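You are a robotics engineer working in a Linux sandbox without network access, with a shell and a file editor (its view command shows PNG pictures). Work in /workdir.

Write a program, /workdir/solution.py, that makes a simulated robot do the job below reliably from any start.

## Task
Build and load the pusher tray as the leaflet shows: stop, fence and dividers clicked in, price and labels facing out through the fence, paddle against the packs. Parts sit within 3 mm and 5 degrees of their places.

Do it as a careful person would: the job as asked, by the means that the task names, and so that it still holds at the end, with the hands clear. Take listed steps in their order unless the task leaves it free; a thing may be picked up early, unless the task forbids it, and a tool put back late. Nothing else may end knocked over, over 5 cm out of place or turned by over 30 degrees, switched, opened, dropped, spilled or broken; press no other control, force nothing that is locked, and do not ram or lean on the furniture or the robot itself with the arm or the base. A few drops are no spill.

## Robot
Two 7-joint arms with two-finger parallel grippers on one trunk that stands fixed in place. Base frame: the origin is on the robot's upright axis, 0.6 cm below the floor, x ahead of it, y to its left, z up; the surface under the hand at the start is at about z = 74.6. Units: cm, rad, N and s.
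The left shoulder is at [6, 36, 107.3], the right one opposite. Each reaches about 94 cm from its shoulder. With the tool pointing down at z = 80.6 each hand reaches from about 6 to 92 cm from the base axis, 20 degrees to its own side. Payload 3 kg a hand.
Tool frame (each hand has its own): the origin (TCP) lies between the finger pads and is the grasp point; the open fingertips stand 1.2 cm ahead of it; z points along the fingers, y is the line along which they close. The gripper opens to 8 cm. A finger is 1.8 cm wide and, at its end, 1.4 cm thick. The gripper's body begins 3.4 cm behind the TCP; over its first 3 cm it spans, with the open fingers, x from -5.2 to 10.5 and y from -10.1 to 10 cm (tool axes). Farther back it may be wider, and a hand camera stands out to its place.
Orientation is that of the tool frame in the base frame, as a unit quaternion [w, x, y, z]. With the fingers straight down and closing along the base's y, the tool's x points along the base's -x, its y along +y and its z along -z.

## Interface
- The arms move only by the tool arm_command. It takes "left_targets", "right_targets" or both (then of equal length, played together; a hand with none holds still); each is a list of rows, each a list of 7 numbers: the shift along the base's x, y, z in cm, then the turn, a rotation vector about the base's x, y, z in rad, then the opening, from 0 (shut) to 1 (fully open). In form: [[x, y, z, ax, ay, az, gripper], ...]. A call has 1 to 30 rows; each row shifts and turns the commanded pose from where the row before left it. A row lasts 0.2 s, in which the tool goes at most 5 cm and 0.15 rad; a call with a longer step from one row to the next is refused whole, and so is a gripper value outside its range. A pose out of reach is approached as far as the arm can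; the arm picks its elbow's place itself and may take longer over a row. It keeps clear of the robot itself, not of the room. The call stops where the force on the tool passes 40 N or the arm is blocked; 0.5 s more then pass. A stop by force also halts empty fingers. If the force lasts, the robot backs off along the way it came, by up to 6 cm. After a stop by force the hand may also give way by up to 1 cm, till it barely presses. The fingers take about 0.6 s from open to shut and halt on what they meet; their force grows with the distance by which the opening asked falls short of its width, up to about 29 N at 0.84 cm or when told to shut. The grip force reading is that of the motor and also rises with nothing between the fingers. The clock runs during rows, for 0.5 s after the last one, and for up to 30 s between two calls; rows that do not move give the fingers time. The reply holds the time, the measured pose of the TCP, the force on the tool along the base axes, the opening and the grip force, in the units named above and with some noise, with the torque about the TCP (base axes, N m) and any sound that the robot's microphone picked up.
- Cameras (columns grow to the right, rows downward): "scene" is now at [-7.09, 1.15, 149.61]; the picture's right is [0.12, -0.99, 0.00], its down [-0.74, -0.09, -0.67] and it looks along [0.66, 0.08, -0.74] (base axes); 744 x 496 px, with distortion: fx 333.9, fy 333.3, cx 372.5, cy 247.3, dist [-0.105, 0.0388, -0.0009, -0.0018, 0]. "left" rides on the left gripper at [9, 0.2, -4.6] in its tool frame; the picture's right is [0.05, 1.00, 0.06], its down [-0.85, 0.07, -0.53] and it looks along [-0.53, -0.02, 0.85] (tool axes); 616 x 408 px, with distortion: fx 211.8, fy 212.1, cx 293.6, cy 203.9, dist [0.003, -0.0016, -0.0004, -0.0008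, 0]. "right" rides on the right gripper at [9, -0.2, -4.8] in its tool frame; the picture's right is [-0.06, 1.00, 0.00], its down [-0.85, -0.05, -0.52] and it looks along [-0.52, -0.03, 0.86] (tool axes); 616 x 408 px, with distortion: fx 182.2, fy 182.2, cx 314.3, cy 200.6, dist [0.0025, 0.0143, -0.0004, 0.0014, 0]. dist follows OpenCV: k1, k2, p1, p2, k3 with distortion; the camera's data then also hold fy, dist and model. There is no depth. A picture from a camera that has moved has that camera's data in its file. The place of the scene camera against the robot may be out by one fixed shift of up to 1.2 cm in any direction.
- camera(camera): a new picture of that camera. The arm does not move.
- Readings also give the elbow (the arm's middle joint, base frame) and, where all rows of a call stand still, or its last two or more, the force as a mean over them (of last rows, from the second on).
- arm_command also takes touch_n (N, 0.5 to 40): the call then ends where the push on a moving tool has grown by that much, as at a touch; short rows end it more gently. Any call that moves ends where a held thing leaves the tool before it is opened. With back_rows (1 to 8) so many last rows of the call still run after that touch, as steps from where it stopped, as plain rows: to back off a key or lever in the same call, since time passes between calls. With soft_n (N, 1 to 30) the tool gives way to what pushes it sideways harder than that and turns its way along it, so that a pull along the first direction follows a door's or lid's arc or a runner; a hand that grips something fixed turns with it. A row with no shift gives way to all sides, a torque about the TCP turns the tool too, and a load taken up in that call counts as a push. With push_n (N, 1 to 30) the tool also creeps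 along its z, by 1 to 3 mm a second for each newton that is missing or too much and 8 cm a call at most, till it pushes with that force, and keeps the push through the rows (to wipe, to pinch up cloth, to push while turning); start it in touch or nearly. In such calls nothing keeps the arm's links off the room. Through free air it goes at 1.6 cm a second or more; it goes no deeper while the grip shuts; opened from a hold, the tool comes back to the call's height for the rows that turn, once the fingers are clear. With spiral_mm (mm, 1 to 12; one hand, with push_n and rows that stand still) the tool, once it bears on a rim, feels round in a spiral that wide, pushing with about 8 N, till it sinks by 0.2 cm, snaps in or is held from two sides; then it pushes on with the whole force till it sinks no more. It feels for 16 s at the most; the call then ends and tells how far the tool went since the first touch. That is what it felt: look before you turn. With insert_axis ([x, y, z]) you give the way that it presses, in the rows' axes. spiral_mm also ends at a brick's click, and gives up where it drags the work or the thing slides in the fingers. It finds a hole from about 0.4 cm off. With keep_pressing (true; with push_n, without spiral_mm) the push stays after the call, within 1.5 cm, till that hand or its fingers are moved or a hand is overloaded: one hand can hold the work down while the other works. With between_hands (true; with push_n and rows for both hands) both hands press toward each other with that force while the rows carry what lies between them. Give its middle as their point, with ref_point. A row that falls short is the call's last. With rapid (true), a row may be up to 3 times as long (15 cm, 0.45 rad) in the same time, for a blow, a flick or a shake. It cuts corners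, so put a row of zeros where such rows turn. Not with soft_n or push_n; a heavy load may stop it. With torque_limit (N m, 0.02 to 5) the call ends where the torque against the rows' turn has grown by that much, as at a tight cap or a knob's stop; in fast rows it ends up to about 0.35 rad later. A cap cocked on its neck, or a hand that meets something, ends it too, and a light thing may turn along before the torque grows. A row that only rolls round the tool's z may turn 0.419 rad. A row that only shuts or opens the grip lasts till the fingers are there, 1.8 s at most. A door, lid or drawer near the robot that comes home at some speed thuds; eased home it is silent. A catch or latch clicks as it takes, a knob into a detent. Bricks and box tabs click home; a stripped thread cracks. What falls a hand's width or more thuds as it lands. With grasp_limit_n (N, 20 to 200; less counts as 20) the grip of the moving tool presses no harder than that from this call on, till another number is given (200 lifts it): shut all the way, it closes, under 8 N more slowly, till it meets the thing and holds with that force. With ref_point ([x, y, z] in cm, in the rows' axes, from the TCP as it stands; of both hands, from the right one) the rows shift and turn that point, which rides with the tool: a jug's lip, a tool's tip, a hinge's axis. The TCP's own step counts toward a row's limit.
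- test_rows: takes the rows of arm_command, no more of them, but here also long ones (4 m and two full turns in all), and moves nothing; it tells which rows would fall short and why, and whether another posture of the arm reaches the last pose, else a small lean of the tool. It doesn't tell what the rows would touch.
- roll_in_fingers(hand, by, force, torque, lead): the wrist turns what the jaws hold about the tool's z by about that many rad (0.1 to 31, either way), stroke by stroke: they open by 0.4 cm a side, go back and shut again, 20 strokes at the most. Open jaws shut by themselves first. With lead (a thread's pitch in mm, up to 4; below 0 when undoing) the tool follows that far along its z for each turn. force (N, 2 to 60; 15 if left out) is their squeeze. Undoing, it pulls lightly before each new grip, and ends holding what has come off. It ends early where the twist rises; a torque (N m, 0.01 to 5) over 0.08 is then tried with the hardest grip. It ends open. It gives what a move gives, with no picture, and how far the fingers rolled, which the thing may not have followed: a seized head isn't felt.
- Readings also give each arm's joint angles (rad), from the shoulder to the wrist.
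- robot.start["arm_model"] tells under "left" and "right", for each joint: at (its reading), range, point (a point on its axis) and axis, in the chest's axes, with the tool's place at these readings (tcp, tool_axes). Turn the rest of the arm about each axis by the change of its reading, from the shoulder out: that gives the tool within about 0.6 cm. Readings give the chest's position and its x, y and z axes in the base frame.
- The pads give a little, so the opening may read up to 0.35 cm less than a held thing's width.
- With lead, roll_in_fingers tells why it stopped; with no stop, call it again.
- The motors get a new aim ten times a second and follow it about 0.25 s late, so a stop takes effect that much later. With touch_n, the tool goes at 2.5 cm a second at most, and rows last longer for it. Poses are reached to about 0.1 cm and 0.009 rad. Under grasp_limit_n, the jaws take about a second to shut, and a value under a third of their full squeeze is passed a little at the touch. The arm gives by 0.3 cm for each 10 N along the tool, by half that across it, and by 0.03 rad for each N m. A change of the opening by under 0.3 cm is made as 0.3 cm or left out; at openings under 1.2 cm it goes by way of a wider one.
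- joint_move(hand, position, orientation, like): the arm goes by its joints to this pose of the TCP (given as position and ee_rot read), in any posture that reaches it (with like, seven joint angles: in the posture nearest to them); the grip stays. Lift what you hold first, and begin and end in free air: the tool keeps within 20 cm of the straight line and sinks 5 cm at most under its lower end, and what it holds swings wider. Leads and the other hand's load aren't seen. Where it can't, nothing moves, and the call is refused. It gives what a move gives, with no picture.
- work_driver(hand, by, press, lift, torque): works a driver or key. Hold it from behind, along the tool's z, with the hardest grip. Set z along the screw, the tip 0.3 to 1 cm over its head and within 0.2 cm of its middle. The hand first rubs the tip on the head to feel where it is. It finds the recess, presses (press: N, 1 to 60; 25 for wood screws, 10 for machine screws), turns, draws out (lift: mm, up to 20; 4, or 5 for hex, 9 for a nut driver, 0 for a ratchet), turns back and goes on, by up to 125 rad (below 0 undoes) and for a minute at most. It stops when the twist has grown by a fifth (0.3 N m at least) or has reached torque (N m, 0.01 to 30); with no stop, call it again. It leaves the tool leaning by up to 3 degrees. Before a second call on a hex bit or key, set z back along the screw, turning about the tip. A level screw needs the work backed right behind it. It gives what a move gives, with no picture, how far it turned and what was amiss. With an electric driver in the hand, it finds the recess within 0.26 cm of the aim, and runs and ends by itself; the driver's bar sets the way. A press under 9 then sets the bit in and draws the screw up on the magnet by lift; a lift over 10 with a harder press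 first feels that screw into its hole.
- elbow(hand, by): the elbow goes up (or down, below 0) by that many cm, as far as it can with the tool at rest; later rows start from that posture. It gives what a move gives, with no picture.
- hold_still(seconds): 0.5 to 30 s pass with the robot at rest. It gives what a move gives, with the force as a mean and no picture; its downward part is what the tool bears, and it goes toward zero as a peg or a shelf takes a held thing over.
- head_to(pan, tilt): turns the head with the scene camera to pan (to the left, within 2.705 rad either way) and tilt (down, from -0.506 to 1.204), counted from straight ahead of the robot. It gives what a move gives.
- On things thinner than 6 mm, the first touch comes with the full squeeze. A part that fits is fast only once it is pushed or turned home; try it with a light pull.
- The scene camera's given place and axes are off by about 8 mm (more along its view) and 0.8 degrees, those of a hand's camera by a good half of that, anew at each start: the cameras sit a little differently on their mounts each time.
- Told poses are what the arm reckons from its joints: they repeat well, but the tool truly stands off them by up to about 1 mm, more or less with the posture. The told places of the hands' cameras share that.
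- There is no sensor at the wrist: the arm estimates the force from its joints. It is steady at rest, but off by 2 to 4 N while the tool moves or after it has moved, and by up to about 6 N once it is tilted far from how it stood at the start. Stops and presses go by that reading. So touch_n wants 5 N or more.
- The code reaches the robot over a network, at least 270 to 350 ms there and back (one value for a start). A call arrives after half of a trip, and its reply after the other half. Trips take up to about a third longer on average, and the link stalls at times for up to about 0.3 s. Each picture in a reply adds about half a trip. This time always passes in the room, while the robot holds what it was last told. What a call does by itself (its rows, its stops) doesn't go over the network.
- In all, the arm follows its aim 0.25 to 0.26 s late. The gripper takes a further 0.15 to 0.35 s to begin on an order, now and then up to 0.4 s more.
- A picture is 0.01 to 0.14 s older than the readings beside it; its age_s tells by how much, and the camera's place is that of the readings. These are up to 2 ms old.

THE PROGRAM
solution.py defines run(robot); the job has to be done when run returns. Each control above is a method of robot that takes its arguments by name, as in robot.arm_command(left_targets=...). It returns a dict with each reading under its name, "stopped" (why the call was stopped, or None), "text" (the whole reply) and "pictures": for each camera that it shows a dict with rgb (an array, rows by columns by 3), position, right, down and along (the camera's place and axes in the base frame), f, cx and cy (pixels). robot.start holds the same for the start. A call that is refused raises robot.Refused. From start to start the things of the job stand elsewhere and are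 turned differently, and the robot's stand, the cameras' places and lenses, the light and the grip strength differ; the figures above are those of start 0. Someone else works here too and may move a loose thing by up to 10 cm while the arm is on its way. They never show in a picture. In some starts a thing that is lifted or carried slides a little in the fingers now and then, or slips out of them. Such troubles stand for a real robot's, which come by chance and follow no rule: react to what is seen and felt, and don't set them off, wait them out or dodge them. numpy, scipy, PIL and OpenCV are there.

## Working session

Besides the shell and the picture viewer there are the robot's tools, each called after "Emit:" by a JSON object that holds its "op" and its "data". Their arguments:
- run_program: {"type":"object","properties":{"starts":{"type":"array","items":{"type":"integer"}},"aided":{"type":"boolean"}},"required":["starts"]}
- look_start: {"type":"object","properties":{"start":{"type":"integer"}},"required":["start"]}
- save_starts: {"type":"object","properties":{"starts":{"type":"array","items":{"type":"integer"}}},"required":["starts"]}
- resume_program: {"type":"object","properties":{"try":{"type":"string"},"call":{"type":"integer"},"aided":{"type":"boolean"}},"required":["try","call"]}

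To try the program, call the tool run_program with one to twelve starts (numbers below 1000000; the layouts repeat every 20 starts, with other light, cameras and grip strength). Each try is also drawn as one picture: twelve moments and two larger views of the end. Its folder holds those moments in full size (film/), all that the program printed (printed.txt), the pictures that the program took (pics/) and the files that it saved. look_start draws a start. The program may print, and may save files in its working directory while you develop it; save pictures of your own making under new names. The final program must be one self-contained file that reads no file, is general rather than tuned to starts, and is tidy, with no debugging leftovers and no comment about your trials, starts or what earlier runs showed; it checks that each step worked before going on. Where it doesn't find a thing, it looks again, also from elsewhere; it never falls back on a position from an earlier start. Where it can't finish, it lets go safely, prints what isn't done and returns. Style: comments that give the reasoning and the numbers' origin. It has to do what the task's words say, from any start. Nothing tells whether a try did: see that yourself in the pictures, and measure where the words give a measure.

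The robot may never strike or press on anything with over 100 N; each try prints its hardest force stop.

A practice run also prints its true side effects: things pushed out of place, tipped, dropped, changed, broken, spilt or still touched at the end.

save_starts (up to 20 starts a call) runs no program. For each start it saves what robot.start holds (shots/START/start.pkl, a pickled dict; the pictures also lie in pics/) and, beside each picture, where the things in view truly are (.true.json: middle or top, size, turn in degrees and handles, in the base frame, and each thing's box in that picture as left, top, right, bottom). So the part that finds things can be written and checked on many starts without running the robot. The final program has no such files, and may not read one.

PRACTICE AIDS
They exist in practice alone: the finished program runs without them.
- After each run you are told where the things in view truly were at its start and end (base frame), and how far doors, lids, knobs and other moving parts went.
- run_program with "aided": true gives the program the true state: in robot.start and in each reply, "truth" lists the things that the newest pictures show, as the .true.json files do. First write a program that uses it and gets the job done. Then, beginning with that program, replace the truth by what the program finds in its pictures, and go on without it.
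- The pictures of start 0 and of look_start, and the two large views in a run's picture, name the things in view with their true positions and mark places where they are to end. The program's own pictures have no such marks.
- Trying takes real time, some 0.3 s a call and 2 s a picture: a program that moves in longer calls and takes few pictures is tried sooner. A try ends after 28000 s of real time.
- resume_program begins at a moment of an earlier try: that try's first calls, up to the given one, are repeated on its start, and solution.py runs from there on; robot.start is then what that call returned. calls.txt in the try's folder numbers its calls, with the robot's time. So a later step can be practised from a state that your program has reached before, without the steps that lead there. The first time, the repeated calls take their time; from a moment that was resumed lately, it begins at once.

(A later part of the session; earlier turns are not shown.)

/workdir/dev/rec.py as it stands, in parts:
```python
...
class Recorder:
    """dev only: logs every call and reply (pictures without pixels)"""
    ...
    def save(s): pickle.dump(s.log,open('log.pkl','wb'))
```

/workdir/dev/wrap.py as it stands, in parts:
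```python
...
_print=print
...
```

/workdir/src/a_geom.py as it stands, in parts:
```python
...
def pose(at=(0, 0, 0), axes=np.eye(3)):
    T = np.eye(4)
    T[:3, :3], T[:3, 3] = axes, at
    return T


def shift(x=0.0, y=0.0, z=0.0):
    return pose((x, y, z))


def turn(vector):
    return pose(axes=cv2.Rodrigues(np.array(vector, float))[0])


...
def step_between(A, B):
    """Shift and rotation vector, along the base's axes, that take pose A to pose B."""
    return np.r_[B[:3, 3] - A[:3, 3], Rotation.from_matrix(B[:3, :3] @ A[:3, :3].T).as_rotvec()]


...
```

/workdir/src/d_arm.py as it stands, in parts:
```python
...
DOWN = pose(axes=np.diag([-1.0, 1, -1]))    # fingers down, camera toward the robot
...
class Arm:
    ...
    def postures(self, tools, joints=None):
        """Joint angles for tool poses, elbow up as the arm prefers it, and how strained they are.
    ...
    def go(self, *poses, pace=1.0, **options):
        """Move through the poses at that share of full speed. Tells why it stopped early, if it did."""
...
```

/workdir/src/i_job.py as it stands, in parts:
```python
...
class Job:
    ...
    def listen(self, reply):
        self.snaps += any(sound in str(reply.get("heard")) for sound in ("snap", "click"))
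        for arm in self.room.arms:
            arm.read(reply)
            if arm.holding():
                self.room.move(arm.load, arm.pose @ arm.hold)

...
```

```bash
cd /workdir && cat src/h_hands.py src/i_job.py
```

```text
# ---------------------------------------------------------------------------------------------
# Handling: taking, carrying, setting down and pressing
# ---------------------------------------------------------------------------------------------

FINGERTIP = 1.2     # ahead of the TCP
GENTLE, FIRM = 20, 200      # limits of the grip's force: the least there is, and none
OVER = 2.5          # a load is looked at this far above the highest thing that it is to pass


def up(height, T):
    return shift(z=height) @ T


class Hands:
    def __init__(self, room, eyes):
        self.room, self.eyes = room, eyes

    def clear_above(self, tool):
        """The tool pose raised till the whole hand is above anything that may stand on the table."""
        centres, radii = hand_balls(tool, OPEN)
        return up(max(self.room.table + TALLEST + 0.5 - (centres[..., 2] - radii).min(), 4), tool)

    def opening_for(self, tool, thing, width, spare):
        """The widest opening, up to so much more than the thing's width, that its neighbours allow."""
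        openings = np.minimum(width + np.linspace(spare, SLACK, 5), OPEN)
        gaps = self.room.gaps_to([t for t in self.room.things if t is not thing], *hand_balls([tool] * 5, openings))
        return openings[np.argmax(gaps >= min(0.4, gaps[-1] - 0.01))]

    def still_there(self, arm, thing):
        """Look whether the thing and its neighbours are as planned; find them again if they are not."""
        view, planned = self.eyes.picture(arm), thing.pose
        lost = [] if self.eyes.confirm(thing, [view]) else [thing]
        lost += [other for other in self.eyes.strayed(view) if other not in (thing, thing.base)]
        distance, angle = thing.off(planned)
        if not lost and distance < 1 and angle < 12 * DEG:
            return True
        arm.go(self.clear_above(arm.aim), pace=0.5)
        for other in lost:
            self.eyes.locate(other, other.middle)
        return False

    def grip(self, thing, move):
        """Shut the fingers on the thing. Tells whether it was still where the move was planned for."""
        room, arm = self.room, move.arm
        room.park(room.other(arm))
        arm.opening = OPEN
        room.bring(arm, self.clear_above(thing.pose @ move.grasp), [thing.pose @ move.grasp])
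        if not self.still_there(arm, thing):
            return False
        tool = thing.pose @ move.grasp
        top = carry(thing.pose, thing.body.corners)[:, 2].max()
        near = up(max(top + 2.2 - tool[2, 3], 2), tool)
        touched = False
        if arm.aim[2, 3] > near[2, 3] + 2:
            touched = arm.feel(near, step=0.5, force=8)
            if not touched and not self.still_there(arm, thing):
                return False
        tool = thing.pose @ move.grasp
        if not touched:
            arm.opening = self.opening_for(tool, thing, move.width, 2.4)
            arm.go(up(arm.aim[2, 3] - tool[2, 3], tool))
            touched = arm.feel(arm.aim_for(tool), step=0.25) and arm.pose[2, 3] > tool[2, 3] + 0.35
        if touched:
            arm.shunned.append(tool)
            raise Trouble(f"the hand met something on its way to the {thing.kind.name}")
        if thing.kind is CARD:      # a thin thing would be met with the full squeeze
            arm.set_opening(1.2)
        arm.set_opening(0, grasp_limit_n=GENTLE if thing.kind is PACK else FIRM)
        note("grip", thing, None, arm.width, move.width, *step_between(tool, arm.pose)[:3])  # DEV
        if not max(move.width - 0.45, move.width / 3) < arm.width < move.width + 0.35:
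            arm.shunned.append(tool)
            raise Trouble(f"the fingers missed the {thing.kind.name}")
        # The jaws have centred and squared the thing between them.
        arm.hold = pose((inverse(arm.pose) @ tool)[:3, 3] * [1, 0, 1]) @ move.hold
        arm.load, arm.gripped, thing.base = thing, arm.width, None
        return True

    def fetch(self, thing, goals):
        """Get the thing into a hand that can take it to a goal; goals() gives them and their drawbacks."""
        room = self.room
        for _ in range(10):
            held = room.holder(thing)
            movable = [] if held or thing.kind is PACK else [pack for pack in room.of_kind(PACK) if not pack.base]
            move = plan(room, thing, *goals(), movable)
            note("plan", thing, None, plan.cost[0], move.arm.side, move.final, len(move.blockers))  # DEV
            if move.blockers:
                self.set_aside(move.blockers[0])
                continue
            if not held:
                if not self.grip(thing, move):
                    continue
                move.arm.go(up(3.5, move.arm.aim), pace=0.2)
                move.arm.check_load()
            if move.final:
                return move
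            self.set_down(move)
        raise Trouble(f"could not get hold of the {thing.kind.name}")

    def set_aside(self, thing):
        def goals():
            places = self.room.resting_places(thing)
            return places, [self.room.crowding(thing, place) for place in places]

        self.set_down(self.fetch(thing, goals))

    def tool_for(self, arm, place):
        """The tool pose that puts the load at that place, however it now sits in the fingers."""
        grasp = Grasps([(inverse(arm.hold), arm.width - SLACK / 2, 0)])
        if np.isinf(grasp_costs(self.room, arm.load, grasp, [up(0.2, place)])[0, self.room.arms.index(arm), 0]):
            raise Trouble(f"the {arm.load.kind.name} has slid too far in the fingers")
        return place @ inverse(arm.hold)

    def set_down(self, move):
        arm = move.arm
        tool = move.place @ inverse(arm.hold)
        self.room.bring(arm, up(OVER, tool), [tool])
        arm.check_load()
        self.eyes.measure_load(arm, [self.eyes.picture(arm)], with_track=False)
        tool = self.tool_for(arm, move.place)
        arm.go(up(OVER - 0.5, tool), pace=0.3)
        if not arm.feel(up(0.5, tool), step=0.3):
            arm.feel(arm.aim_for(up(-1, tool)))
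        note("down", arm.load, None, arm.pose[2, 3] - tool[2, 3])  # DEV
        if arm.pose[2, 3] > tool[2, 3] + 0.9:
            arm.shunned.append(tool)
            raise Trouble(f"something lies where the {arm.load.kind.name} was to be set down")
        self.release(arm)

    def release(self, arm, base=None):
        arm.check_load()
        thing, arm.load = arm.load, None
        thing.base = base
        arm.set_opening(self.opening_for(arm.pose, thing, arm.width, 1.6))
        arm.go(up(2, arm.aim), pace=0.15)
        arm.go(self.clear_above(arm.aim), pace=0.5)

    def hold_over(self, arm, seat, depth):
        """Bring the load above its seat in the track, and measure both with both hands' cameras.

        The hand's own camera sees a flat part edge on; the other hand looks at its face.
        """
        room, eyes, watcher = self.room, self.eyes, self.room.other(arm)
        for _ in range(3):
            tool = room.track.pose @ seat @ inverse(arm.hold)
            room.bring(arm, up(depth + OVER, tool), [up(depth, tool)])
            facing = np.arctan2(tool[1, 1], tool[0, 1]) + np.array([25, -25, 155, -155]) * DEG
            points = carry(arm.load.pose, arm.load.look.points[::max(1, len(arm.load.look.points) // 30)])
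            views = [view for view in (eyes.look(watcher, points, facing, 35, 22), eyes.picture(arm)) if view]
            arm.check_load()
            if eyes.measure_load(arm, views, with_track=True):
                return
            if eyes.confirm(room.track, views):
                watcher.shunned.append(watcher.pose)
            else:
                eyes.search(room.track, eyes.area(room.track.middle, 14, 14, 1), views)
        raise Trouble(f"the {arm.load.kind.name} is not to be made out in the fingers")

    def lower_into(self, arm, seat, depth, across, short=0.35):
        """Lower the load, by feel, that deep between its guides till it is no more than short of its seat.

        Where it lands on their rim, it is tried a little to either side along across, its own axis.
        """
        room = self.room
        place = room.track.pose @ seat
        tool = self.tool_for(arm, place)
        room.make_way(arm, [up(depth, tool), up(depth / 2, tool), tool])
        arm.go(up(depth + OVER - 0.5, tool), pace=0.3)
        for aside in (0, 0.1, -0.1, 0.2, -0.2):
            goal = pose(aside * place[:3, :3] @ across) @ tool
            arm.go(arm.aim_for(up(depth + 0.5, goal)), pace=0.15)
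            arm.settle(up(depth + 0.5, goal))
            touched = False
            if depth > 1.5:
                touched = (arm.feel(arm.aim_for(up(depth - 0.7, goal)))
                           or arm.feel(arm.aim_for(up(0.5, goal)), step=0.35))
            if not touched:
                arm.feel(arm.aim_for(up(-0.5, goal)))
            arm.check_load()
            note("lower", arm.load, None, aside, *step_between(goal, arm.pose)[:3])  # DEV
            if arm.pose[2, 3] < goal[2, 3] + short:
                return
            arm.go(up(goal[2, 3] + depth + 0.5 - arm.pose[2, 3], arm.aim), pace=0.15)
        raise Trouble(f"the {arm.load.kind.name} does not go into its seat")

    def press(self, thing, point, clicked):
        """Press on a point of the thing's top with the shut fingertips, harder and harder till clicked()."""
        room = self.room
        grasps = Grasps((pose(point) @ turn(angle * DEG * Z) @ DOWN @ turn(lean * DEG * Y)
                         @ shift(0.8 * np.sign(lean), 0, -FINGERTIP), 0, abs(lean) / 8)
                        for angle in range(0, 360, 15) for lean in (0, 10, -10, 20, -20, 30, -30))
        costs = grasp_costs(room, thing, grasps, [thing.pose])[0]
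        costs += [[0.002 * apart(arm.pose, thing.pose @ T)[0] + 0.1 * apart(arm.pose, thing.pose @ T)[1]
                   for T in grasps.tools] for arm in room.arms]
        if np.isinf(costs.min()):
            raise Trouble(f"no hand can press on the {thing.kind.name}")
        arm, grasp = np.unravel_index(costs.argmin(), costs.shape)
        arm, tool = room.arms[arm], thing.pose @ grasps.tools[grasp]
        arm.opening = 0
        room.bring(arm, up(OVER, tool), [tool])
        touched = arm.feel(arm.aim_for(up(0.5, tool)), step=0.4) or arm.feel(arm.aim_for(up(-0.8, tool)))
        note("press", thing, None, touched, *step_between(tool, arm.pose)[:3])  # DEV
        if touched and abs(arm.pose[2, 3] - tool[2, 3]) < 0.45:
            # The arm gives about 1 cm for 28 N, so each step adds some 6 N; the robot stops at 40 N.
            for _ in range(7):
                if clicked() or arm.force[2] > 32 or arm.go(up(-0.22, arm.aim)):
                    break
        note("pressed", thing, None, clicked(), *arm.force, *step_between(tool, arm.pose)[:3])  # DEV
        arm.go(up(1, tool), pace=0.15)
        arm.go(self.clear_above(tool), pace=0.5)
# ---------------------------------------------------------------------------------------------
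# The job, in the leaflet's order
# ---------------------------------------------------------------------------------------------

TRIES = 6
NEAR_ENOUGH = 0.25, 4 * DEG     # the task's 3 mm and 5 degrees, less what the cameras may be off


class Job:
    def __init__(self, robot):
        self.room = Room([Arm(robot, name, self.listen) for name in ("left", "right")], 74.2)
        self.eyes = Eyes(robot, self.room)
        self.hands = Hands(self.room, self.eyes)
        self.snaps = 0          # how many have been heard
        self.seats = {}         # each part in the tray, with its seat
        self.homes = {}         # each holder that was moved, with where it stood
        self.surveys = 0

    def listen(self, reply):
        self.snaps += any(sound in str(reply.get("heard")) for sound in ("snap", "click"))
        for arm in self.room.arms:
            arm.read(reply)
            if arm.holding():
                self.room.move(arm.load, arm.pose @ arm.hold)

    def steps(self):
        front, middle, rear = PACK_SEATS
        return [("find the parts", self.survey),
                ("slide the paddle on", self.fit_paddle),
                ("put the spring in", self.fit_spring),
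                ("click the fence in", self.click_in, FENCE, FENCE_SEAT),
                ("click the stop in", self.click_in, STOP, STOP_SEAT),
                ("put the price card in", self.fit_card),
                ("leave the card's holder where it was", self.put_holder_back),
                ("click the first divider in", self.click_in, DIVIDER, DIVIDER_SEATS[0]),
                ("click the second divider in", self.click_in, DIVIDER, DIVIDER_SEATS[1]),
                ("load the front pack", self.load_outer_pack, front, 1),
                ("load the rear pack", self.load_outer_pack, rear, -1),
                ("load the middle pack", self.load_middle_pack, middle),
                ("check the finished tray", self.inspect)]

    def attempt(self, step, *arguments):
        """Do a step, starting over from what is then seen whenever it goes wrong. Tells whether it is done."""
        for number in range(TRIES):
            try:
                if number:
                    self.recover()
                step(*arguments)
                return True
            except Trouble as trouble:
                print(f"Trouble: {trouble}")
        return False

    def recover(self):
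        """Lift the hands clear, and find what has slipped out of them."""
        room = self.room
        for arm in room.arms:
            if arm.load and not arm.holding():
                room.lost.append(arm.load)
                arm.load = None
            if apart(arm.pose, arm.parking)[0] > 1:
                arm.aim = arm.pose
                if not arm.load:
                    arm.set_opening(min(arm.width + 1.5, OPEN))
                arm.feel(up(4, arm.aim), step=0.4, force=12)
        while room.lost:
            self.eyes.locate(room.lost[0], room.lost[0].middle)
            room.lost.pop(0)

    def finish(self):
        """Leave whatever is still held on the table, and take the hands away."""
        for arm in self.room.arms:
            if arm.holding():
                self.hands.set_aside(arm.load)
        for arm in self.room.arms:
            self.room.park(arm)

    def survey(self):
        room, eyes = self.room, self.eyes
        for arm in room.arms:       # first above the leaflet's height, wherever it may stand
            arm.go(pose((min(arm.aim[0, 3], 52), arm.aim[1, 3], 112), arm.aim[:3, :3]))
            room.park(arm)
        scene = eyes.find_track_and_leaflet()
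        self.surveys += 1
        views = eyes.calibrate(self.surveys - 1)
        fit({room.track: spread(0, 0)}, scene, room.things, (12, 8, 5, 3, 2), [eyes.cameras["scene"]])
        eyes.find_leaflet(scene)
        eyes.find_parts(views)
        note("survey", None, None)  # DEV

    def next_part(self, kind):
        """The part of that kind to go on with: one that has been begun, else the nearest to the track."""
        parts = [part for part in self.room.of_kind(kind) if part not in self.seats]
        return min(parts, key=lambda part: (not self.room.holder(part), self.room.track.gap(part.middle)))

    def bring_over(self, part, seat, depth):
        """Hold the part above its seat. Gives the arm, and the seat as the part is turned to go into it."""
        track, seat = self.room.track, part.sized(seat)
        move = self.hands.fetch(part, lambda: ([track.pose @ seat @ way for way in part.kind.ways], 0))
        seat = min((seat @ way for way in part.kind.ways), key=lambda T: apart(track.pose @ T, move.place)[1])
        self.hands.hold_over(move.arm, seat, depth)
        return move.arm, seat

    def check(self, part, seat):
        """Make sure that the part is in its seat; before it counts as amiss, it is looked at from more sides."""
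        room, eyes = self.room, self.eyes
        views = [eyes.picture(arm) for arm in room.arms if apart(arm.pose, arm.parking)[0] > 1]
        for sights in ([], [(part.middle, bearing, 55, 22) for bearing in (-50, 10, 70)]):
            views += eyes.sweep(eyes.nearer_arm(part.middle), sights) if sights else []
            seen = eyes.confirm(part, views)
            note("check", part, None, seen, *part.off(room.track.pose @ seat))  # DEV
            if seen and np.less(part.off(room.track.pose @ seat), NEAR_ENOUGH).all():
                self.seats[part] = seat
                return
        if not seen:
            room.lost.append(part)
        raise Trouble(f"the {part.kind.name} is not in its seat")

    def fit_paddle(self):
        """Set the paddle down behind the rail and slide it on, bearing lightly on the track."""
        room, hands, paddle = self.room, self.hands, self.next_part(PADDLE)
        arm, entry = self.bring_over(paddle, PADDLE_ENTRY, 0)
        hands.lower_into(arm, entry, 0, X)
        seat = paddle.sized(PADDLE_SEAT)
        arm.go(up(-0.1, arm.aim))
        start, track = arm.aim, room.track.pose
        room.make_way(arm, [start, track @ seat @ inverse(arm.hold)])
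        # The track is so light that a paddle butting against the rail would push it along unfelt.
        for station, step in ((entry @ shift(-2.5), 0.2), (seat @ shift(0.5), 0.4), (seat, 0.1)):
            ahead = track[:3, 0] * (track[:3, 0] @ (room.track.pose @ station - paddle.pose)[:3, 3])
            stuck = arm.feel(pose(ahead) @ arm.aim, step, force=10)
            views = [self.eyes.picture(a) for a in room.arms if apart(a.pose, a.parking)[0] > 1]
            seen = self.eyes.measure_load(arm, views, with_track=True)
            note("slide", paddle, None, stuck, seen, *arm.force, *step_between(track, room.track.pose)[:2], *(inverse(room.track.pose @ station) @ paddle.pose)[:3, 3])  # DEV
            if stuck or not seen or apart(track, room.track.pose)[0] > 0.5:
                arm.go(start, pace=0.1)
                raise Trouble("the paddle does not slide on to the rail")
        hands.release(arm, room.track)
        self.check(paddle, seat)

    def fit_spring(self):
        room, spring, paddle = self.room, self.next_part(SPRING), self.room.of_kind(PADDLE)[0]
        along = (inverse(room.track.pose) @ paddle.pose)[0, 3] / paddle.scale
        arm, seat = self.bring_over(spring, shift(along, 0, SLAB_TOP) @ SPRING_IN_PADDLE, 1.2)
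        self.hands.lower_into(arm, seat, 1.2, Y)
        self.hands.release(arm, paddle)
        self.check(spring, seat)

    def click_in(self, kind, seat):
        """Set a part into its socket, let go and press it home."""
        room, hands, part = self.room, self.hands, self.next_part(kind)
        snaps = self.snaps
        along, across = (X, Y) if kind is DIVIDER else (Y, X)
        arm, seat = self.bring_over(part, seat, SLAB_TOP - SOCKET_FLOOR)
        hands.lower_into(arm, seat, SLAB_TOP - SOCKET_FLOOR, across)
        hands.release(arm, room.track)
        part.pose = room.track.pose @ seat
        top = part.body.corners[part.body.corners[:, 2] > part.body.high[2] - 0.01]
        for share in (0, 0.6, -0.6):
            if self.snaps == snaps:
                hands.press(part, top.mean(axis=0) + share * (top @ along).max() * along, lambda: self.snaps > snaps)
        if self.snaps == snaps:
            room.lost.append(part)
            raise Trouble(f"the {kind.name} did not click")
        self.seats[part] = seat

    def fit_card(self):
        room, hands, card = self.room, self.hands, self.next_part(CARD)
        if card.base and card.base.kind is CARD_HOLDER:
            if not self.eyes.read_card(card):
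                room.lost.append(card)
                raise Trouble("the price card is not to be read")
            goal = room.track.pose @ card.sized(CARD_SEAT)
            if not within_one_reach(room, card, goal):
                self.homes.setdefault(card.base, card.base.pose)
                hands.set_down(hands.fetch(card.base, lambda: handing_places(room, card, goal)))
        depth = 3 * card.scale
        arm, seat = self.bring_over(card, CARD_SEAT, depth)
        hands.lower_into(arm, seat, depth, Y)
        hands.release(arm, room.track)
        self.check(card, seat)

    def put_holder_back(self):
        for holder, home in self.homes.items():
            self.hands.set_down(self.hands.fetch(holder, lambda: ([home], 0)))

    def load_outer_pack(self, seat, inward):
        """Lower a pack half a centimetre clear of the fence or the paddle, then move it up to them."""
        room, hands, pack = self.room, self.hands, self.next_part(PACK)
        depth = 6.5 * pack.scale
        arm, clear = self.bring_over(pack, shift(0.5 * inward) @ seat, depth)
        hands.lower_into(arm, clear, depth, Y)
        seat = pack.sized(seat)
        tool = room.track.pose @ seat @ inverse(arm.hold)
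        tool[2, 3] = arm.pose[2, 3] + 0.08
        arm.go(up(0.15, arm.aim), tool, pace=0.04)
        arm.settle(tool)
        hands.release(arm, room.track)
        self.check(pack, seat)

    def load_middle_pack(self, seat):
        """There is no room for fingers between the packs: this one slides down the last bit by itself."""
        room, hands, pack = self.room, self.hands, self.next_part(PACK)
        arm, seat = self.bring_over(pack, up(1.9, seat), 7.6 * pack.scale)
        tool = hands.tool_for(arm, room.track.pose @ seat)
        room.make_way(arm, [up(4, tool), tool])
        arm.go(up(8.2 * pack.scale, tool), pace=0.2)
        arm.settle(up(8.2 * pack.scale, tool))
        if arm.feel(arm.aim_for(up(6.5, tool))) or arm.feel(arm.aim_for(tool), step=0.35):
            raise Trouble("the middle pack does not go between the others")
        hands.release(arm, room.track)
        seat = up(-1.9 * pack.scale, seat)
        pack.pose = room.track.pose @ seat
        self.check(pack, seat)

    def inspect(self):
        pass


def run(robot):
    job = Job(robot)
    steps = job.steps()
    while steps and job.attempt(*steps[0][1:]):
        steps.pop(0)
    job.attempt(job.finish)
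    print("Not done: " + "; ".join(name for name, *_ in steps) if steps else "The tray is built and loaded.")
```

```bash
cd /workdir && cat dev/build.sh dev/wrap.py dev/rec.py dev/truth.py dev/lib.py dev/show.py dev/mont.py; ls runs tmp
```

```text
#!/bin/sh
cd /workdir; for f in src/*.py dev/truth.py dev/rec.py dev/wrap.py $@; do cat $f; echo; echo; done > solution.py; python -m py_compile solution.py
# ---- dev wrapper: log, compare with the truth where given (never used for control)
_run=run; _J={}
_init=Job.__init__
def _i(self,robot): _J['job']=self; _init(self,robot)
Job.__init__=_i
_print=print
def print(*a):
    t=' '.join(map(str,a)); _J['f'].write('%4d !!! %s\n'%(_calls(),t)); _J['f'].flush(); _print('[%d] %s'%(_calls(),t[:110]))
def _calls(): return sum(1 for l in _J['r'].log if l[0] not in('test_rows','start'))
def _true():
    tr=_J['r'].truth
    if not tr: return []
    for a in tr:
        if a['name']=='pusher track': _J['tr']=a
    return true_things([a for a in tr if a['name']!='pusher track']+[_J['tr']])[0] if 'tr' in _J else []
def _err(th):
    c=[t for t in _true() if t.kind is th.kind]
    if not c: return ''
    t=min(c,key=lambda t:np.linalg.norm(t.middle-th.middle))
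    return ' err(%.2f %.2f %.2f|%.0f t%d)'%(*(th.middle-t.middle),th.off(t.pose)[1]/DEG,t.raw['tilt'])
def note(what,thing,seen,*v):
    t=[l[2]['time'] for l in _J['r'].log[-6:] if 'time' in l[2]]
    s='%4d %5.0f %-8s %-13s'%(_calls(),t[-1] if t else 0,what,thing.kind.name if thing else '')
    if seen: s+=' sup %.2f'%seen.support+(' mer %.2f'%seen.merit if what=='search' else ' moved %.2f %.1f'%(seen.off(thing.pose)[0],seen.off(thing.pose)[1]/DEG))+_err(seen)
    _J['f'].write(s+' '+' '.join('%.2f'%x for x in v)+'\n'); _J['f'].flush()
    job=_J['job']; _J['states'].append((len(_J['r'].log),_calls(),what,job.room.things.index(thing) if thing in job.room.things else None,_state(job),seen.pose if seen else None))
def _state(job):
    R=job.room; ix=lambda t:R.things.index(t) if t in R.things else None
    return dict(things=[(t.kind.name,t.scale,t.pose,ix(t.base)) for t in R.things],table=R.table,footing=R.footing,unseen=R.unseen,cams={n:c.error for n,c in job.eyes.cameras.items()},
        arms=[(ix(a.load),a.hold,a.gripped,a.aim,a.opening) for a in R.arms],seats={ix(t):s for t,s in job.seats.items()})
_att=Job.attempt
def _a(self,step,*a): note('STEP '+step.__name__,None,None,time.process_time()); _save(); return _att(self,step,*a)
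Job.attempt=_a
def _save(): _J['r'].save(); pickle.dump(_J['states'],open('states.pkl','wb'))
def run(robot):
    _J.update(r=Recorder(robot),f=open('notes.txt','w'),states=[])
    try: _run(_J['r'])
    except Exception: _print(traceback.format_exc()[-900:])
    note('END',None,None,time.process_time()); _save()
import pickle, json, time, traceback
class Recorder:
    """dev only: logs every call and reply (pictures without pixels)"""
    def __init__(s,robot):
        s.r=robot; s.start=robot.start; s.Refused=robot.Refused; s.log=[('start',{},s.thin(robot.start))]; s.n=0; s.truth=robot.start.get('truth')
    def thin(s,r):
        r=dict(r); r['pictures']={k:{a:b for a,b in v.items() if a!='rgb'} for k,v in r.get('pictures',{}).items()}; return r
    def __getattr__(s,name):
        f=getattr(s.r,name)
        def g(**kw):
            s.n+=1
            try: r=f(**kw)
            except s.Refused as e: s.log.append((name,kw,{'refused':str(e)})); raise
            s.log.append((name,kw,s.thin(r)))
            if r.get('truth'): s.truth=r['truth']
            return r
        return g
    def save(s): pickle.dump(s.log,open('log.pkl','wb'))
NAMES={'pusher track':TRACK,'pusher paddle':PADDLE,'coil spring':SPRING,'sprout price card':CARD,'slim sprout pack':PACK,'rear stop':STOP,'clear fence':FENCE,'lane divider':DIVIDER,'spring holder':SPRING_HOLDER,'card holder':CARD_HOLDER,'leaflet':LEAFLET}
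def true_things(tr):
    t=[a for a in tr if a['name']=='pusher track'][0]; s=t['size'][0]/30; z=float(np.mean([a['foot_top_z'][0] for a in tr if a['name'] in NAMES and a['name'] not in('coil spring','sprout price card')]))
    out=[]
    for a in tr:
        if a['name'] not in NAMES: continue
        k=NAMES[a['name']]; R=turn(a['yaw']*DEG*Z); sc=s
        if k is LEAFLET:
            sc=a['size'][0]/42.0; R=turn((a['yaw']+90)*DEG*Z)
        if k in(FENCE,STOP) and a['tilt']>45: R=R@turn(90*DEG*Y)
        if k is SPRING: R=turn(a['yaw']*DEG*Z)
        th=Thing(k,sc,R); th.pose=pose(np.array(a['centre'])-R[:3,:3]@th.body.middle,R[:3,:3]); th.raw=a
        out.append(th)
    return out,s,z
# dev helpers: load the sources, truth -> things
import glob,json,pickle,sys,time,os
for _f in sorted(glob.glob('/workdir/src/*.py')): exec(compile(open(_f).read(),_f,'exec'))
exec(open('/workdir/dev/truth.py').read())
np.set_printoptions(precision=2,suppress=True,linewidth=170)
def load_run(d):
    """-> arms, cams, views (each with .call,.state), log"""
    log=pickle.load(open(d+'/log.pkl','rb'))
    class R: start=log[0][2]
    arms=[Arm(R,n,None) for n in('left','right')]
    files=[f for f in sorted(glob.glob(d+'/pics/*.png'),key=lambda f:int(os.path.basename(f).split('_')[0])) if not os.path.basename(f).startswith('000')]
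    pts=np.array([(x,y,74.2) for x in range(40,86,2) for y in range(-44,45,2)],float)
    cams={}; views=[]
    for i,(name,kw,r) in enumerate(log):
        if 'left_position' in r: [a.read(r) for a in arms]
        if name=='camera':
            c=kw['camera']; f=files.pop(0); p=dict(r['pictures'][c],rgb=cv2.imread(f)[...,::-1])
            if c not in cams: cams[c]=Camera(c,p)
            v=View(cams[c],p,[(b[0][0],b[1]) for b in(a.balls(a.pose,a.joints,a.width) for a in arms)],pts); v.f=f; v.call=i; v.truth=r.get('truth'); v.tools=[a.pose for a in arms]; views.append(v)
    return arms,cams,views,log
def layout(n):
    T={}
    for f in glob.glob(f'/workdir/shots/{n%20}/pics/*.true.json'):
        for a in json.load(open(f))['things']: T[(a['name'],tuple(a['centre']))]=a
    return true_things(list(T.values()))
def crop(v,things,size=300,pad=14,gam=.7,dots=True):
    P=np.vstack([carry(t.pose,t.look.points[~t.look.hides(carry(inverse(t.pose),v.eye),t.look.points,-.01)]) for t in things]); u=v.project(P)
    u0=v.project(carry(things[0].pose,things[0].body.corners)); u0=np.clip(u0,0,v.camera.size)
    m=(u0.min(0)+u0.max(0))/2; k=size/((u0.max(0)-u0.min(0)).max()+2*pad)*(1 if v.camera.name=='scene' else -1)
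    im=cv2.warpAffine(v.rgb[...,::-1],np.array([[k,0,size/2-k*m[0]],[0,k,size/2-k*m[1]]]),(size,size),flags=cv2.INTER_CUBIC); im=(255*np.clip(im*.6,0,1)**gam).astype(np.uint8)
    if dots:
        for q in u: cv2.circle(im,tuple(np.round(np.clip(size/2+(q-m)*k,-9,999)).astype(int).tolist()),1 if size>350 else 0,(255,0,255),-1)
    return im
def sheet(ims,c,out='/workdir/tmp/m.png'):
    ims=list(ims)
    while len(ims)%c: ims.append(ims[0]*0)
    cv2.imwrite(out,np.vstack([np.hstack(ims[i:i+c]) for i in range(0,len(ims),c)]))
SURVEYS=sorted(glob.glob('/workdir/runs/00[78]_*'))
def start_of(d): return int(d.rstrip('/').split('start')[-1])
def calibrated(d):
    arms,cams,views,log=load_run(d); e,p,s=pickle.load(open('/workdir/tmp/cal.pkl','rb'))[d]
    for c in cams: cams[c].error=e[c]
    return views,Thing(TRACK,s,p)
def note(*a): pass
KINDS={k.name:k for k in globals().copy().values() if isinstance(k,Kind)}
class Replay:
    """rebuild room/eyes of a run at a call number"""
    def __init__(s,d):
        s.d=d=glob.glob('/workdir/runs/'+d.replace(':','_start'))[0] if not os.path.isdir(d) else d
        s.log=pickle.load(open(d+'/log.pkl','rb')); s.states=pickle.load(open(d+'/states.pkl','rb'))
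        s.calls=[l for l in s.log if l[0]!='test_rows']
        fs=[f for f in sorted(glob.glob(d+'/pics/*.png'),key=lambda f:int(os.path.basename(f).split('_')[0])) if not os.path.basename(f).startswith('000_')]
        s.files=dict(zip([i for i,l in enumerate(s.calls) if l[0]=='camera'],fs))
        s.start=dict(s.log[0][2]); s.start['pictures']={n:dict(p,rgb=cv2.imread(f'{d}/pics/000_{n}.png')[...,::-1]) for n,p in s.start['pictures'].items()}
        s.job=Job(s); s.room,s.eyes=s.job.room,s.job.eyes
    def camera(s,camera):
        return {'pictures':{camera:dict(s.calls[s.n][2]['pictures'][camera],rgb=cv2.imread(s.files[s.n])[...,::-1])}}
    def arms_at(s,n):
        r=[l[2] for l in s.calls[:n+1] if 'left_position' in l[2]][-1]
        for a in s.room.arms: a.read(r); a.aim=a.pose; a.opening=a.width
    def at(s,n,after=False):
        st=next((x for x in s.states if x[1]>=n+after),s.states[-1])[4]; R=s.room
        R.things=[Thing(KINDS[k],sc,p) for k,sc,p,b in st['things']]
        for t,x in zip(R.things,st['things']): t.base=None if x[3] is None else R.things[x[3]]
        R.table,R.footing,R.unseen=st['table'],st['footing'],st['unseen']
        for k,e in st['cams'].items(): s.eyes.cameras[k].error=e
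        s.arms_at(n)
        for a,(l,h,g,aim,o) in zip(R.arms,st['arms']):
            a.load=None if l is None else R.things[l]; a.hold=h; a.gripped=g
            if a.load: R.move(a.load,a.pose@h)
        s.job.seats={R.things[i]:v for i,v in st['seats'].items()}
        return R
    def view(s,n):
        s.n=n; s.arms_at(n); c=s.calls[n][1]['camera']
        v=s.eyes.picture(None if c=='scene' else s.room.arms[c=='right']); v.truth=s.calls[n][2].get('truth'); return v
def edge_crop(v,t,others,size=380,reach=3,pad=14):
    """dots: green found, red not"""
    e=Edges(v,t,others,reach); u0=np.clip(v.project(carry(t.pose,t.body.corners)),0,v.camera.size)
    m=(u0.min(0)+u0.max(0))/2; k=size/((u0.max(0)-u0.min(0)).max()+2*pad)*(1 if v.camera.name=='scene' else -1)
    im=crop(v,[t],size,pad,dots=False)
    if len(e.miss):
        for q,mi,w in zip(v.project(e.points),e.miss,e.weight): cv2.circle(im,tuple(np.round(np.clip(size/2+(q-m)*k,-9,999)).astype(int).tolist()),1,(0,255,0) if w*np.exp(-(mi/.8)**2)>.4 else (255,0,255),-1)
    return im
# show.py RUN:START kind call[,call..] [kind calls ...]  -> overlays of the state after these calls
exec(open('/workdir/dev/lib.py').read())
ims=[]; a=sys.argv[1:]
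while a:
    if ':' in a[0]: r=Replay(a.pop(0))
    kind,calls=a.pop(0),[int(x) for x in a.pop(0).split(',')]
    R=r.at(calls[-1],True); vs=[r.view(n) for n in calls]
    st=[x for x in r.states if x[1]>=calls[-1] and x[3] is not None and R.things[x[3]].kind.name.endswith(kind)]
    t=R.things[st[0][3]] if st else [t for t in R.things if t.kind.name.endswith(kind)][0]
    if st and len(st[0])>5 and st[0][5] is not None: t.pose=st[0][5]
    fit({t.moved(t.pose):spread(0,0)},vs,[o for o in R.things if o is not t],(2,))
    for n,v in zip(calls,vs):
        im=edge_crop(v,t,R.things,pad=int(os.environ.get('PAD',14))); cv2.putText(im,'%s %d'%(r.d.split('start')[-1],n),(3,14),0,.5,(255,255,0),1); ims.append(im)
sheet(ims,min(4,len(ims)))
import sys,cv2,numpy as np,glob,argparse
ap=argparse.ArgumentParser(); ap.add_argument('f',nargs='+'); ap.add_argument('-c',type=int,default=3); ap.add_argument('-s',type=float,default=1); ap.add_argument('-r',action='store_true'); ap.add_argument('--crop',default=None); ap.add_argument('-o',default='/workdir/tmp/m.png'); ap.add_argument('-g',type=float,default=1)
a=ap.parse_args()
ims=[]
for f in a.f:
    im=cv2.imread(f)
    if a.crop:
        x0,y0,x1,y1=map(int,a.crop.split(',')); im=im[y0:y1,x0:x1]
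    if a.r: im=im[::-1,::-1].copy()
    if a.g!=1: im=(255*(im/255.)**a.g).astype(np.uint8)
    im=cv2.resize(im,None,fx=a.s,fy=a.s,interpolation=cv2.INTER_CUBIC if a.s>=1 else cv2.INTER_AREA)
    p=f.split('/'); cv2.putText(im,(p[1] if len(p)>2 else '')+' '+p[-1][:-4],(3,14),0,0.45,(255,255,0),1)
    ims.append(im)
H=max(i.shape[0] for i in ims); W=max(i.shape[1] for i in ims)
ims=[np.pad(i,((0,H-i.shape[0]),(0,W-i.shape[1]),(0,0))) for i in ims]
while len(ims)%a.c: ims.append(np.zeros_like(ims[0]))
cv2.imwrite(a.o,np.vstack([np.hstack(ims[i:i+a.c]) for i in range(0,len(ims),a.c)]))
runs:
002_start0
003_start1
004_start1
005_start1
007_start3
007_start7
008_start100
008_start101
008_start102
008_start104
008_start106
008_start108
008_start109
008_start112
008_start113
008_start114
008_start116
008_start117
009_start1
009_start7

tmp:
cal.pkl
m.png
m2.png
m3.png
p1.pkl
t1.py
t10.py
t2.py
t3.py
t4.py
t5.py
t6.py
t7.py
t8.py
t9.py
```

View /workdir/start0/pics/000_scene.png

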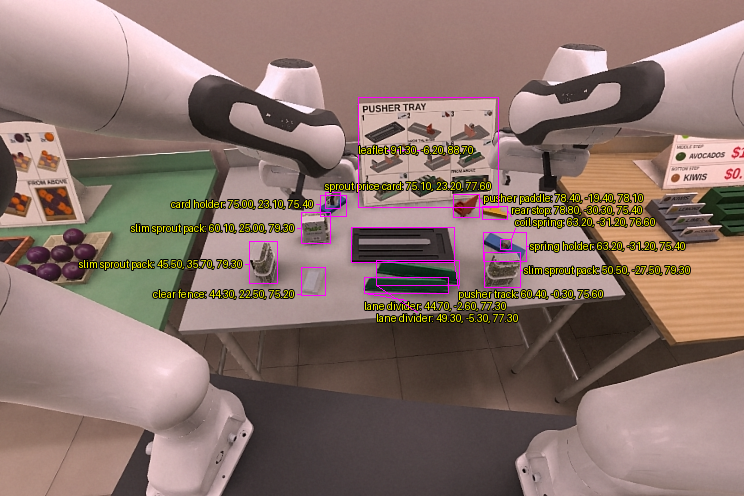

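```bash
cd /workdir && cat tmp/t10.py tmp/t7.py tmp/t9.py; OMP_NUM_THREADS=1 python tmp/t10.py 2>&1 | head -90
```

```text
exec(open('/workdir/dev/lib.py').read())
for d,h,a,b in (('009:7','left',0,63),('009:1','right',120,209)):
    r=Replay(d); last=None
    for i,(n,kw,x) in enumerate(r.calls[:b]):
        if i>=a and h+'_position' in x:
            q=np.array(x[h+'_joint angles'])
            if last is None or abs(q-last).max()>.3: print(i,x['time'],len(kw.get(h+'_targets',[])),np.round(x[h+'_position']),q,np.round(x[h+'_elbow'])); last=q
    print(set(l[2].get('text','')[:200] for l in r.log if l[0]=='test_rows'))
exec(open('/workdir/dev/lib.py').read())
from multiprocessing import Pool
def one(n):
    class R: start=pickle.load(open(f'/workdir/shots/{n}/start.pkl','rb'))
    arms=[Arm(R,a,None) for a in('left','right')]
    for a in arms: a.shunned=[]
    things,s,z=layout(n); room=Room(arms,z); room.things=things; room.unseen=0
    tr=room.of_kind(TRACK)[0]
    if not room.of_kind(LEAFLET): things.append(Thing(LEAFLET,1,pose(tr.pose[:3,3]+21*X)))
    room.footing=np.vstack([carry(t.pose,t.body.corners) for t in things]); room.footing[:,2]=z
    room.of_kind(CARD)[0].base=room.of_kind(CARD_HOLDER)[0]
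    out='%2d s%.2f'%(n,s); t0=time.time()
    pk=room.of_kind(PACK); dv=room.of_kind(DIVIDER); loose=list(pk); one=lambda k:room.of_kind(k)[0]
    for th,seat,after in [(one(PADDLE),PADDLE_ENTRY,PADDLE_SEAT),(one(SPRING),PADDLE_SEAT@SPRING_IN_PADDLE,None),(one(FENCE),FENCE_SEAT,None),(one(STOP),STOP_SEAT,None),(one(CARD),CARD_SEAT,None),(dv[0],DIVIDER_SEATS[0],None),(dv[1],DIVIDER_SEATS[1],None),(pk[0],PACK_SEATS[0],None),(pk[1],PACK_SEATS[2],None),(pk[2],shift(z=1.9)@PACK_SEATS[1],PACK_SEATS[1])]:
        out+=' '+th.kind.name[-6:][:3]+':'
        for i in range(7):
            try:
                m=plan(room,th,[tr.pose@tr.sized(seat)@w for w in th.kind.ways],0,[p for p in loose if p is not th])
                if m.blockers:
                    b=m.blockers[0]; pl=room.resting_places(b); m=plan(room,b,pl,[room.crowding(b,T) for T in pl]); b.pose=m.place; out+='[%s%.0f]'%(m.arm.name[0],plan.cost[0]); continue
            except Trouble:
                out+='FAIL'
                if th.kind is not CARD: break
                m=plan(room,th.base,*handing_places(room,th,tr.pose@tr.sized(seat)),loose); room.move(th.base,m.place); out+='<%s%.0f %d>'%(m.arm.name[0],plan.cost[0],len(m.blockers)); continue
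            ln=[np.degrees(np.arccos(np.clip(-T[2,2],-1,1))) for T in(th.pose@m.grasp,m.place@inverse(m.hold))]
            out+=m.arm.name[0].upper()+'%.0f'%plan.cost[0]+('(%.0f,%.0f)'%tuple(ln) if max(ln)>8 else '')+('~%.0f'%(apart(m.grasp,inverse(m.hold))[1]/DEG) if th.kind is CARD else ''); th.pose=m.place
            if m.final: break
        if th in loose: loose.remove(th)
        th.pose=tr.pose@tr.sized(seat if after is None else after)
    return out+' %.0fs'%(time.time()-t0)
cv2.setNumThreads(0)
with Pool(2) as p:
    for o in p.imap(one,[int(a) for a in sys.argv[1:]] or range(20)): print(o)
exec(open('/workdir/dev/lib.py').read())
def why(R,arm,goal):
    print(arm.name,arm.pose[:3,3],arm.joints,'->',goal[:3,3],arm.postures(goal))
    pg=R.passing_gaps; po=arm.postures
    def p2(t,j=None):
        r=po(t,j)
        if len(r[1])>3: print('  strain inf at',np.nonzero(np.isinf(r[1]))[0],'of',len(r[1]), r[0][np.isinf(r[1])][:1], 'gaps',pg(arm,t,r[0]).round(1)[:12])
        return r
    arm.postures=p2
    print(len(list(itertools.islice(R.routes(arm,goal),1)))); arm.postures=po
r=Replay('009:1'); R=r.at(209); arm=R.arms[1]
print(arm.low,arm.high)
print([ (l[0],l[2].get('text','')[:300]) for l in r.log[[k for k,l in enumerate(r.log) if l is r.calls[209]][0]+1:][:1]])
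why(R,arm,up(5.4,R.track.pose@R.track.sized(CARD_SEAT)@inverse(arm.hold)))
r=Replay('009:7'); R=r.at(63); arm=R.arms[0]
i=[k for k,l in enumerate(r.log) if l is r.calls[63]][0]
print([ (l[0],l[2].get('text','')[:400]) for l in r.log[i+1:i+2]])
why(R,arm,arm.parking)
0 0.0 0 [ 51.  15. 100.] [ 0.34 -0.07  0.09  2.33  0.01  0.88  0.43] [ 11.  33. 139.]
2 5.7 16 [ 38.  62. 110.] [-0.15 -0.49 -0.47  2.44 -0.24  1.16  0.12] [ -3.  38. 139.]
6 19.7 22 [48. -2. 95.] [ 0.74  0.18 -0.01  2.2   0.04  0.67 -1.12] [ 16.  27. 137.]
8 23.8 12 [41. -3. 94.] [ 0.89  0.07 -0.04  2.38 -0.1   0.58  0.09] [ 13.  28. 138.]
10 27.1 8 [46. -9. 96.] [ 0.93  0.45 -0.09  1.69  0.03  1.29  0.13] [ 19.  20. 132.]
12 31.2 12 [ 43. -12.  96.] [ 1.05  0.34 -0.18  1.9   0.19  0.99  1.22] [ 16.  21. 134.]
14 36.8 20 [ 38.  62. 110.] [ 0.35 -0.73 -0.87  2.42 -0.56  1.29  0.39] [ -8.  48. 134.]
24 71.5 18 [ 28.  -1. 104.] [ 1.14 -0.16 -0.11  2.3   0.02  1.25  0.35] [  8.  33. 140.]
26 75.7 12 [ 58.  22. 104.] [ 0.8   0.17 -0.53  1.94  0.02  1.29 -0.04] [ 17.  30. 137.]
28 79.6 10 [ 43.  19. 103.] [ 0.79 -0.34 -0.37  2.49 -0.03  1.09  1.  ] [  6.  40. 140.]
30 83.7 12 [ 36.  20. 104.] [ 0.98 -0.36 -0.45  2.46 -0.16  1.44  0.16] [  7.  41. 140.]
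32 88.1 14 [ 38.  62. 110.] [ 0.32 -0.7  -0.85  2.42 -0.54  1.28  0.38] [ -8.  47. 135.]
51 160.2 24 [58. -3. 97.] [ 2.69 -0.82 -1.98  1.84 -0.32  0.87 -1.4 ] [ 32.  40. 126.]
{'every row is in reach'}
120 301.6 0 [ 38. -62. 110.] [ 0.09 -0.57 -0.68  2.42 -0.37  1.21  0.23] [ -5. -42. 137.]
126 320.4 22 [32. 12. 86.] [ 1.04  0.88  0.23  1.34 -0.44  1.89 -0.22] [ 19. -10. 121.]
134 341.6 30 [42.  8. 85.] [ 0.19  0.83  0.74  1.68 -0.21  1.33 -2.2 ] [ 32. -25. 124.]
152 375.1 9 [42.  8. 82.] [ 0.23  0.59  0.63  2.12 -0.61  0.61 -2.01] [ 27. -26. 130.]
161 391.9 20 [ 53. -29.  86.] [ 0.27  0.45  0.12  2.09 -0.71  1.34 -0.45] [ 26. -30. 132.]
169 412.7 30 [ 46. -18.  82.] [-0.47  0.37  0.73  2.52  1.03  0.53 -2.46] [ 24. -39. 134.]
186 444.4 23 [ 38. -62. 110.] [-1.42 -0.56  0.65  2.43  0.35  1.2  -0.38] [  9. -24. 138.]
201 481.3 24 [45. 21. 86.] [-1.53 -0.95  2.31  1.49  0.69  1.12 -1.21] [ 11.  -7. 121.]
{'every row is in reach'}
```

```bash
cd /workdir && cat > dev/e6.py <<'EOF'
def run(robot):
    np.set_printoptions(precision=2,suppress=True,linewidth=170)
    r=Recorder(robot); _J.update(r=r,f=open('notes.txt','w'),states=[])
    job=Job(r); L,R=job.room.arms
    for arm in (L,R): arm.go(pose((min(arm.aim[0, 3], 52), arm.aim[1, 3], 112), arm.aim[:3, :3]))
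    def jm(arm,T,like=None,show=False):
        q=arm.postures(T)[0][0] if like is None else like
        x,y,z,w=Rotation.from_matrix(T[:3,:3]).as_quat(); t0=r.log[-1][2].get('time',0); q0=arm.joints
        try: rep=r.joint_move(hand=arm.name,position=T[:3,3].tolist(),orientation=[w,x,y,z],like=q.tolist())
        except r.Refused as e: _print('refused',e); r.hold_still(seconds=.5); return
        job.listen(rep); arm.aim=T
        _print(arm.name,'dt %.1f dq %.2f'%(rep['time']-t0,abs(q-q0).max()),arm.joints-q,step_between(T,arm.pose)*[1,1,1,57,57,57],rep['stopped'])
        if show: _print(rep['text'][:300])
    jm(L,L.parking,show=True); jm(R,R.parking)
    jm(R,shift(45,21,95)@turn(1.5*Z)@DOWN)
    p=R.pose; R.go(R.aim); _print('rest row',step_between(p,R.pose)*[1,1,1,57,57,57])
    jm(R,shift(70,-30,95)@turn(-1.5*Z)@DOWN)
    jm(R,shift(70,-25,95)@turn(-1.5*Z)@DOWN)
    jm(R,shift(45,0,95)@turn(1*Z)@DOWN@turn(.9*Y))
    jm(R,R.parking)
    t0=r.log[-1][2]['time']; R.go(shift(45,0,100)@turn(1*Z)@DOWN); _print('rows',r.log[-1][2]['time']-t0,R.joints)
    jm(R,R.aim)
    R.go(R.parking); _print('rows',R.joints)
    t0=r.log[-1][2]['time']; rep=r.elbow(hand='right',by=20); job.listen(rep); _print('elbow',rep['time']-t0,R.joints,rep['text'][:200])
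    r.save()
EOF
sh dev/build.sh dev/e6.py
```

```text
(no output)
```

Emit:
{"op": "run_program", "data": {"starts": [1], "aided": true}}

```text
start 1: the program ran to its end; ended at 37 s after 14 calls; force stops 0; side effects: none; picture: runs/010_start1/film.png
truly, at the start (base frame, cm): pusher track middle [44.3, -5.5, 74.1], turned -81.0 degrees; pusher paddle middle [63.8, -25.8, 76.7], turned -41.0 degrees; coil spring middle [41.6, -30.0, 75.1], turned 99.0 degrees; sprout price card middle [44.5, 21.4, 76.2], turned -74.0 degrees; slim sprout pack middle [56.7, 20.3, 77.8], turned 26.0 degrees; slim sprout pack middle [27.0, -22.2, 77.8], turned -92.0 degrees; slim sprout pack middle [54.1, 33.5, 77.8], turned -99.0 degrees; rear stop middle [52.4, -30.6, 73.9], turned 73.0 degrees; clear fence middle [38.5, 20.0, 73.7], turned 10.0 degrees; lane divider middle [27.5, -4.1, 75.8], turned -95.0 degrees; lane divider middle [32.4, -12.5, 75.8], turned -88.0 degrees; spring holder middle [41.6, -30.0, 73.9], turned -81.0 degrees; card holder middle [44.4, 21.3, 73.9], turned -74.0 degrees; leaflet middle [74.7, 6.3, 85.7], turned -97.0 degrees
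truly, at the end (base frame, cm): pusher track middle [44.3, -5.5, 74.1], turned -81.0 degrees; pusher paddle middle [63.8, -25.8, 76.7], turned -41.0 degrees; coil spring middle [41.6, -30.0, 75.1], turned 99.0 degrees; sprout price card middle [44.5, 21.4, 76.2], turned -74.0 degrees; slim sprout pack middle [56.7, 20.3, 77.8], turned 26.0 degrees; slim sprout pack middle [27.0, -22.2, 77.8], turned -92.0 degrees; slim sprout pack middle [54.1, 33.5, 77.8], turned -99.0 degrees; rear stop middle [52.4, -30.6, 73.9], turned 73.0 degrees; clear fence middle [38.5, 20.0, 73.7], turned 10.0 degrees; lane divider middle [27.5, -4.1, 75.8], turned -95.0 degrees; lane divider middle [32.4, -12.5, 75.8], turned -88.0 degrees; plum middle [40.7, 89.7, 76.1], turned -9.0 degrees; plum middle [47.5, 89.7, 76.1], turned 81.0 degrees
left dt 2.2 dq 0.76 [ 0.02  0.   -0.02 -0.   -0.01  0.    0.01] [-0.02  0.04 -0.03 -0.03  0.11  0.06] None
time: 5.4
left_position: [37.98, 62.04, 109.97]
left_ee_rot: [-0.001, -0.296, 0.955, 0.0]
left_wrist_force: [1.1, 0.0, -1.0]
left_ft_torque: [-0.14, -0.12, 0.0]
left_width: 8.0
left_grip_force: 0.1
left_joint angles: [-0.66, -0.435, -0.021, 2.442, -0.009, 1.136, -0.075]
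left_elbow: [1.29, 32.59, 139
right dt 2.3 dq 0.79 [ 0.02 -0.   -0.02 -0.   -0.01  0.    0.  ] [-0.06  0.    0.01  0.03  0.11  0.19] None
right dt 3.8 dq 1.63 [-0.02  0.    0.03 -0.   -0.02  0.    0.01] [ 0.02  0.04  0.    0.    0.   -0.16] None
rest row [ 0.   -0.02  0.05  0.    0.   -0.08]
right dt 3.8 dq 2.11 [ 0.02 -0.   -0.02  0.    0.02 -0.   -0.01] [-0.01 -0.04  0.02  0.17 -0.16 -0.08] None
right dt 1.2 dq 0.09 [ 0.   -0.   -0.01  0.    0.   -0.   -0.  ] [-0.03 -0.01  0.04  0.01 -0.16  0.08] None
right dt 3.5 dq 1.84 [-0.02  0.    0.02  0.   -0.01  0.    0.01] [-0.03  0.    0.   -0.05  0.02  0.05] None
right dt 3.5 dq 1.48 [ 0.02 -0.   -0.02  0.   -0.   -0.    0.  ] [-0.02  0.   -0.03  0.18 -0.18  0.08] None
rows 4.5 [ 0.09  0.04  0.65  2.22 -0.03  0.89 -0.24]
right dt 2.8 dq 0.65 [-0.29  0.    0.29 -0.   -0.01  0.    0.  ] [ 0.03  0.02  0.04 -0.01  0.25  0.09] None
rows [-0.33 -0.46 -0.32  2.44 -0.15  1.15  0.05]
elbow 1.0999999999999943 [-0.33 -0.46 -0.31  2.44 -0.15  1.15  0.05] time: 36.8
left_position: [37.99, 61.98, 109.99]
left_ee_rot: [-0.001, -0.295, 0.956, 0.001]
left_wrist_force: [2.5, 1.6, -2.5]
left_ft_torque: [-0.22, 0.09, 0.1]
left_width: 8.0
left_grip_force: 0.1
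```

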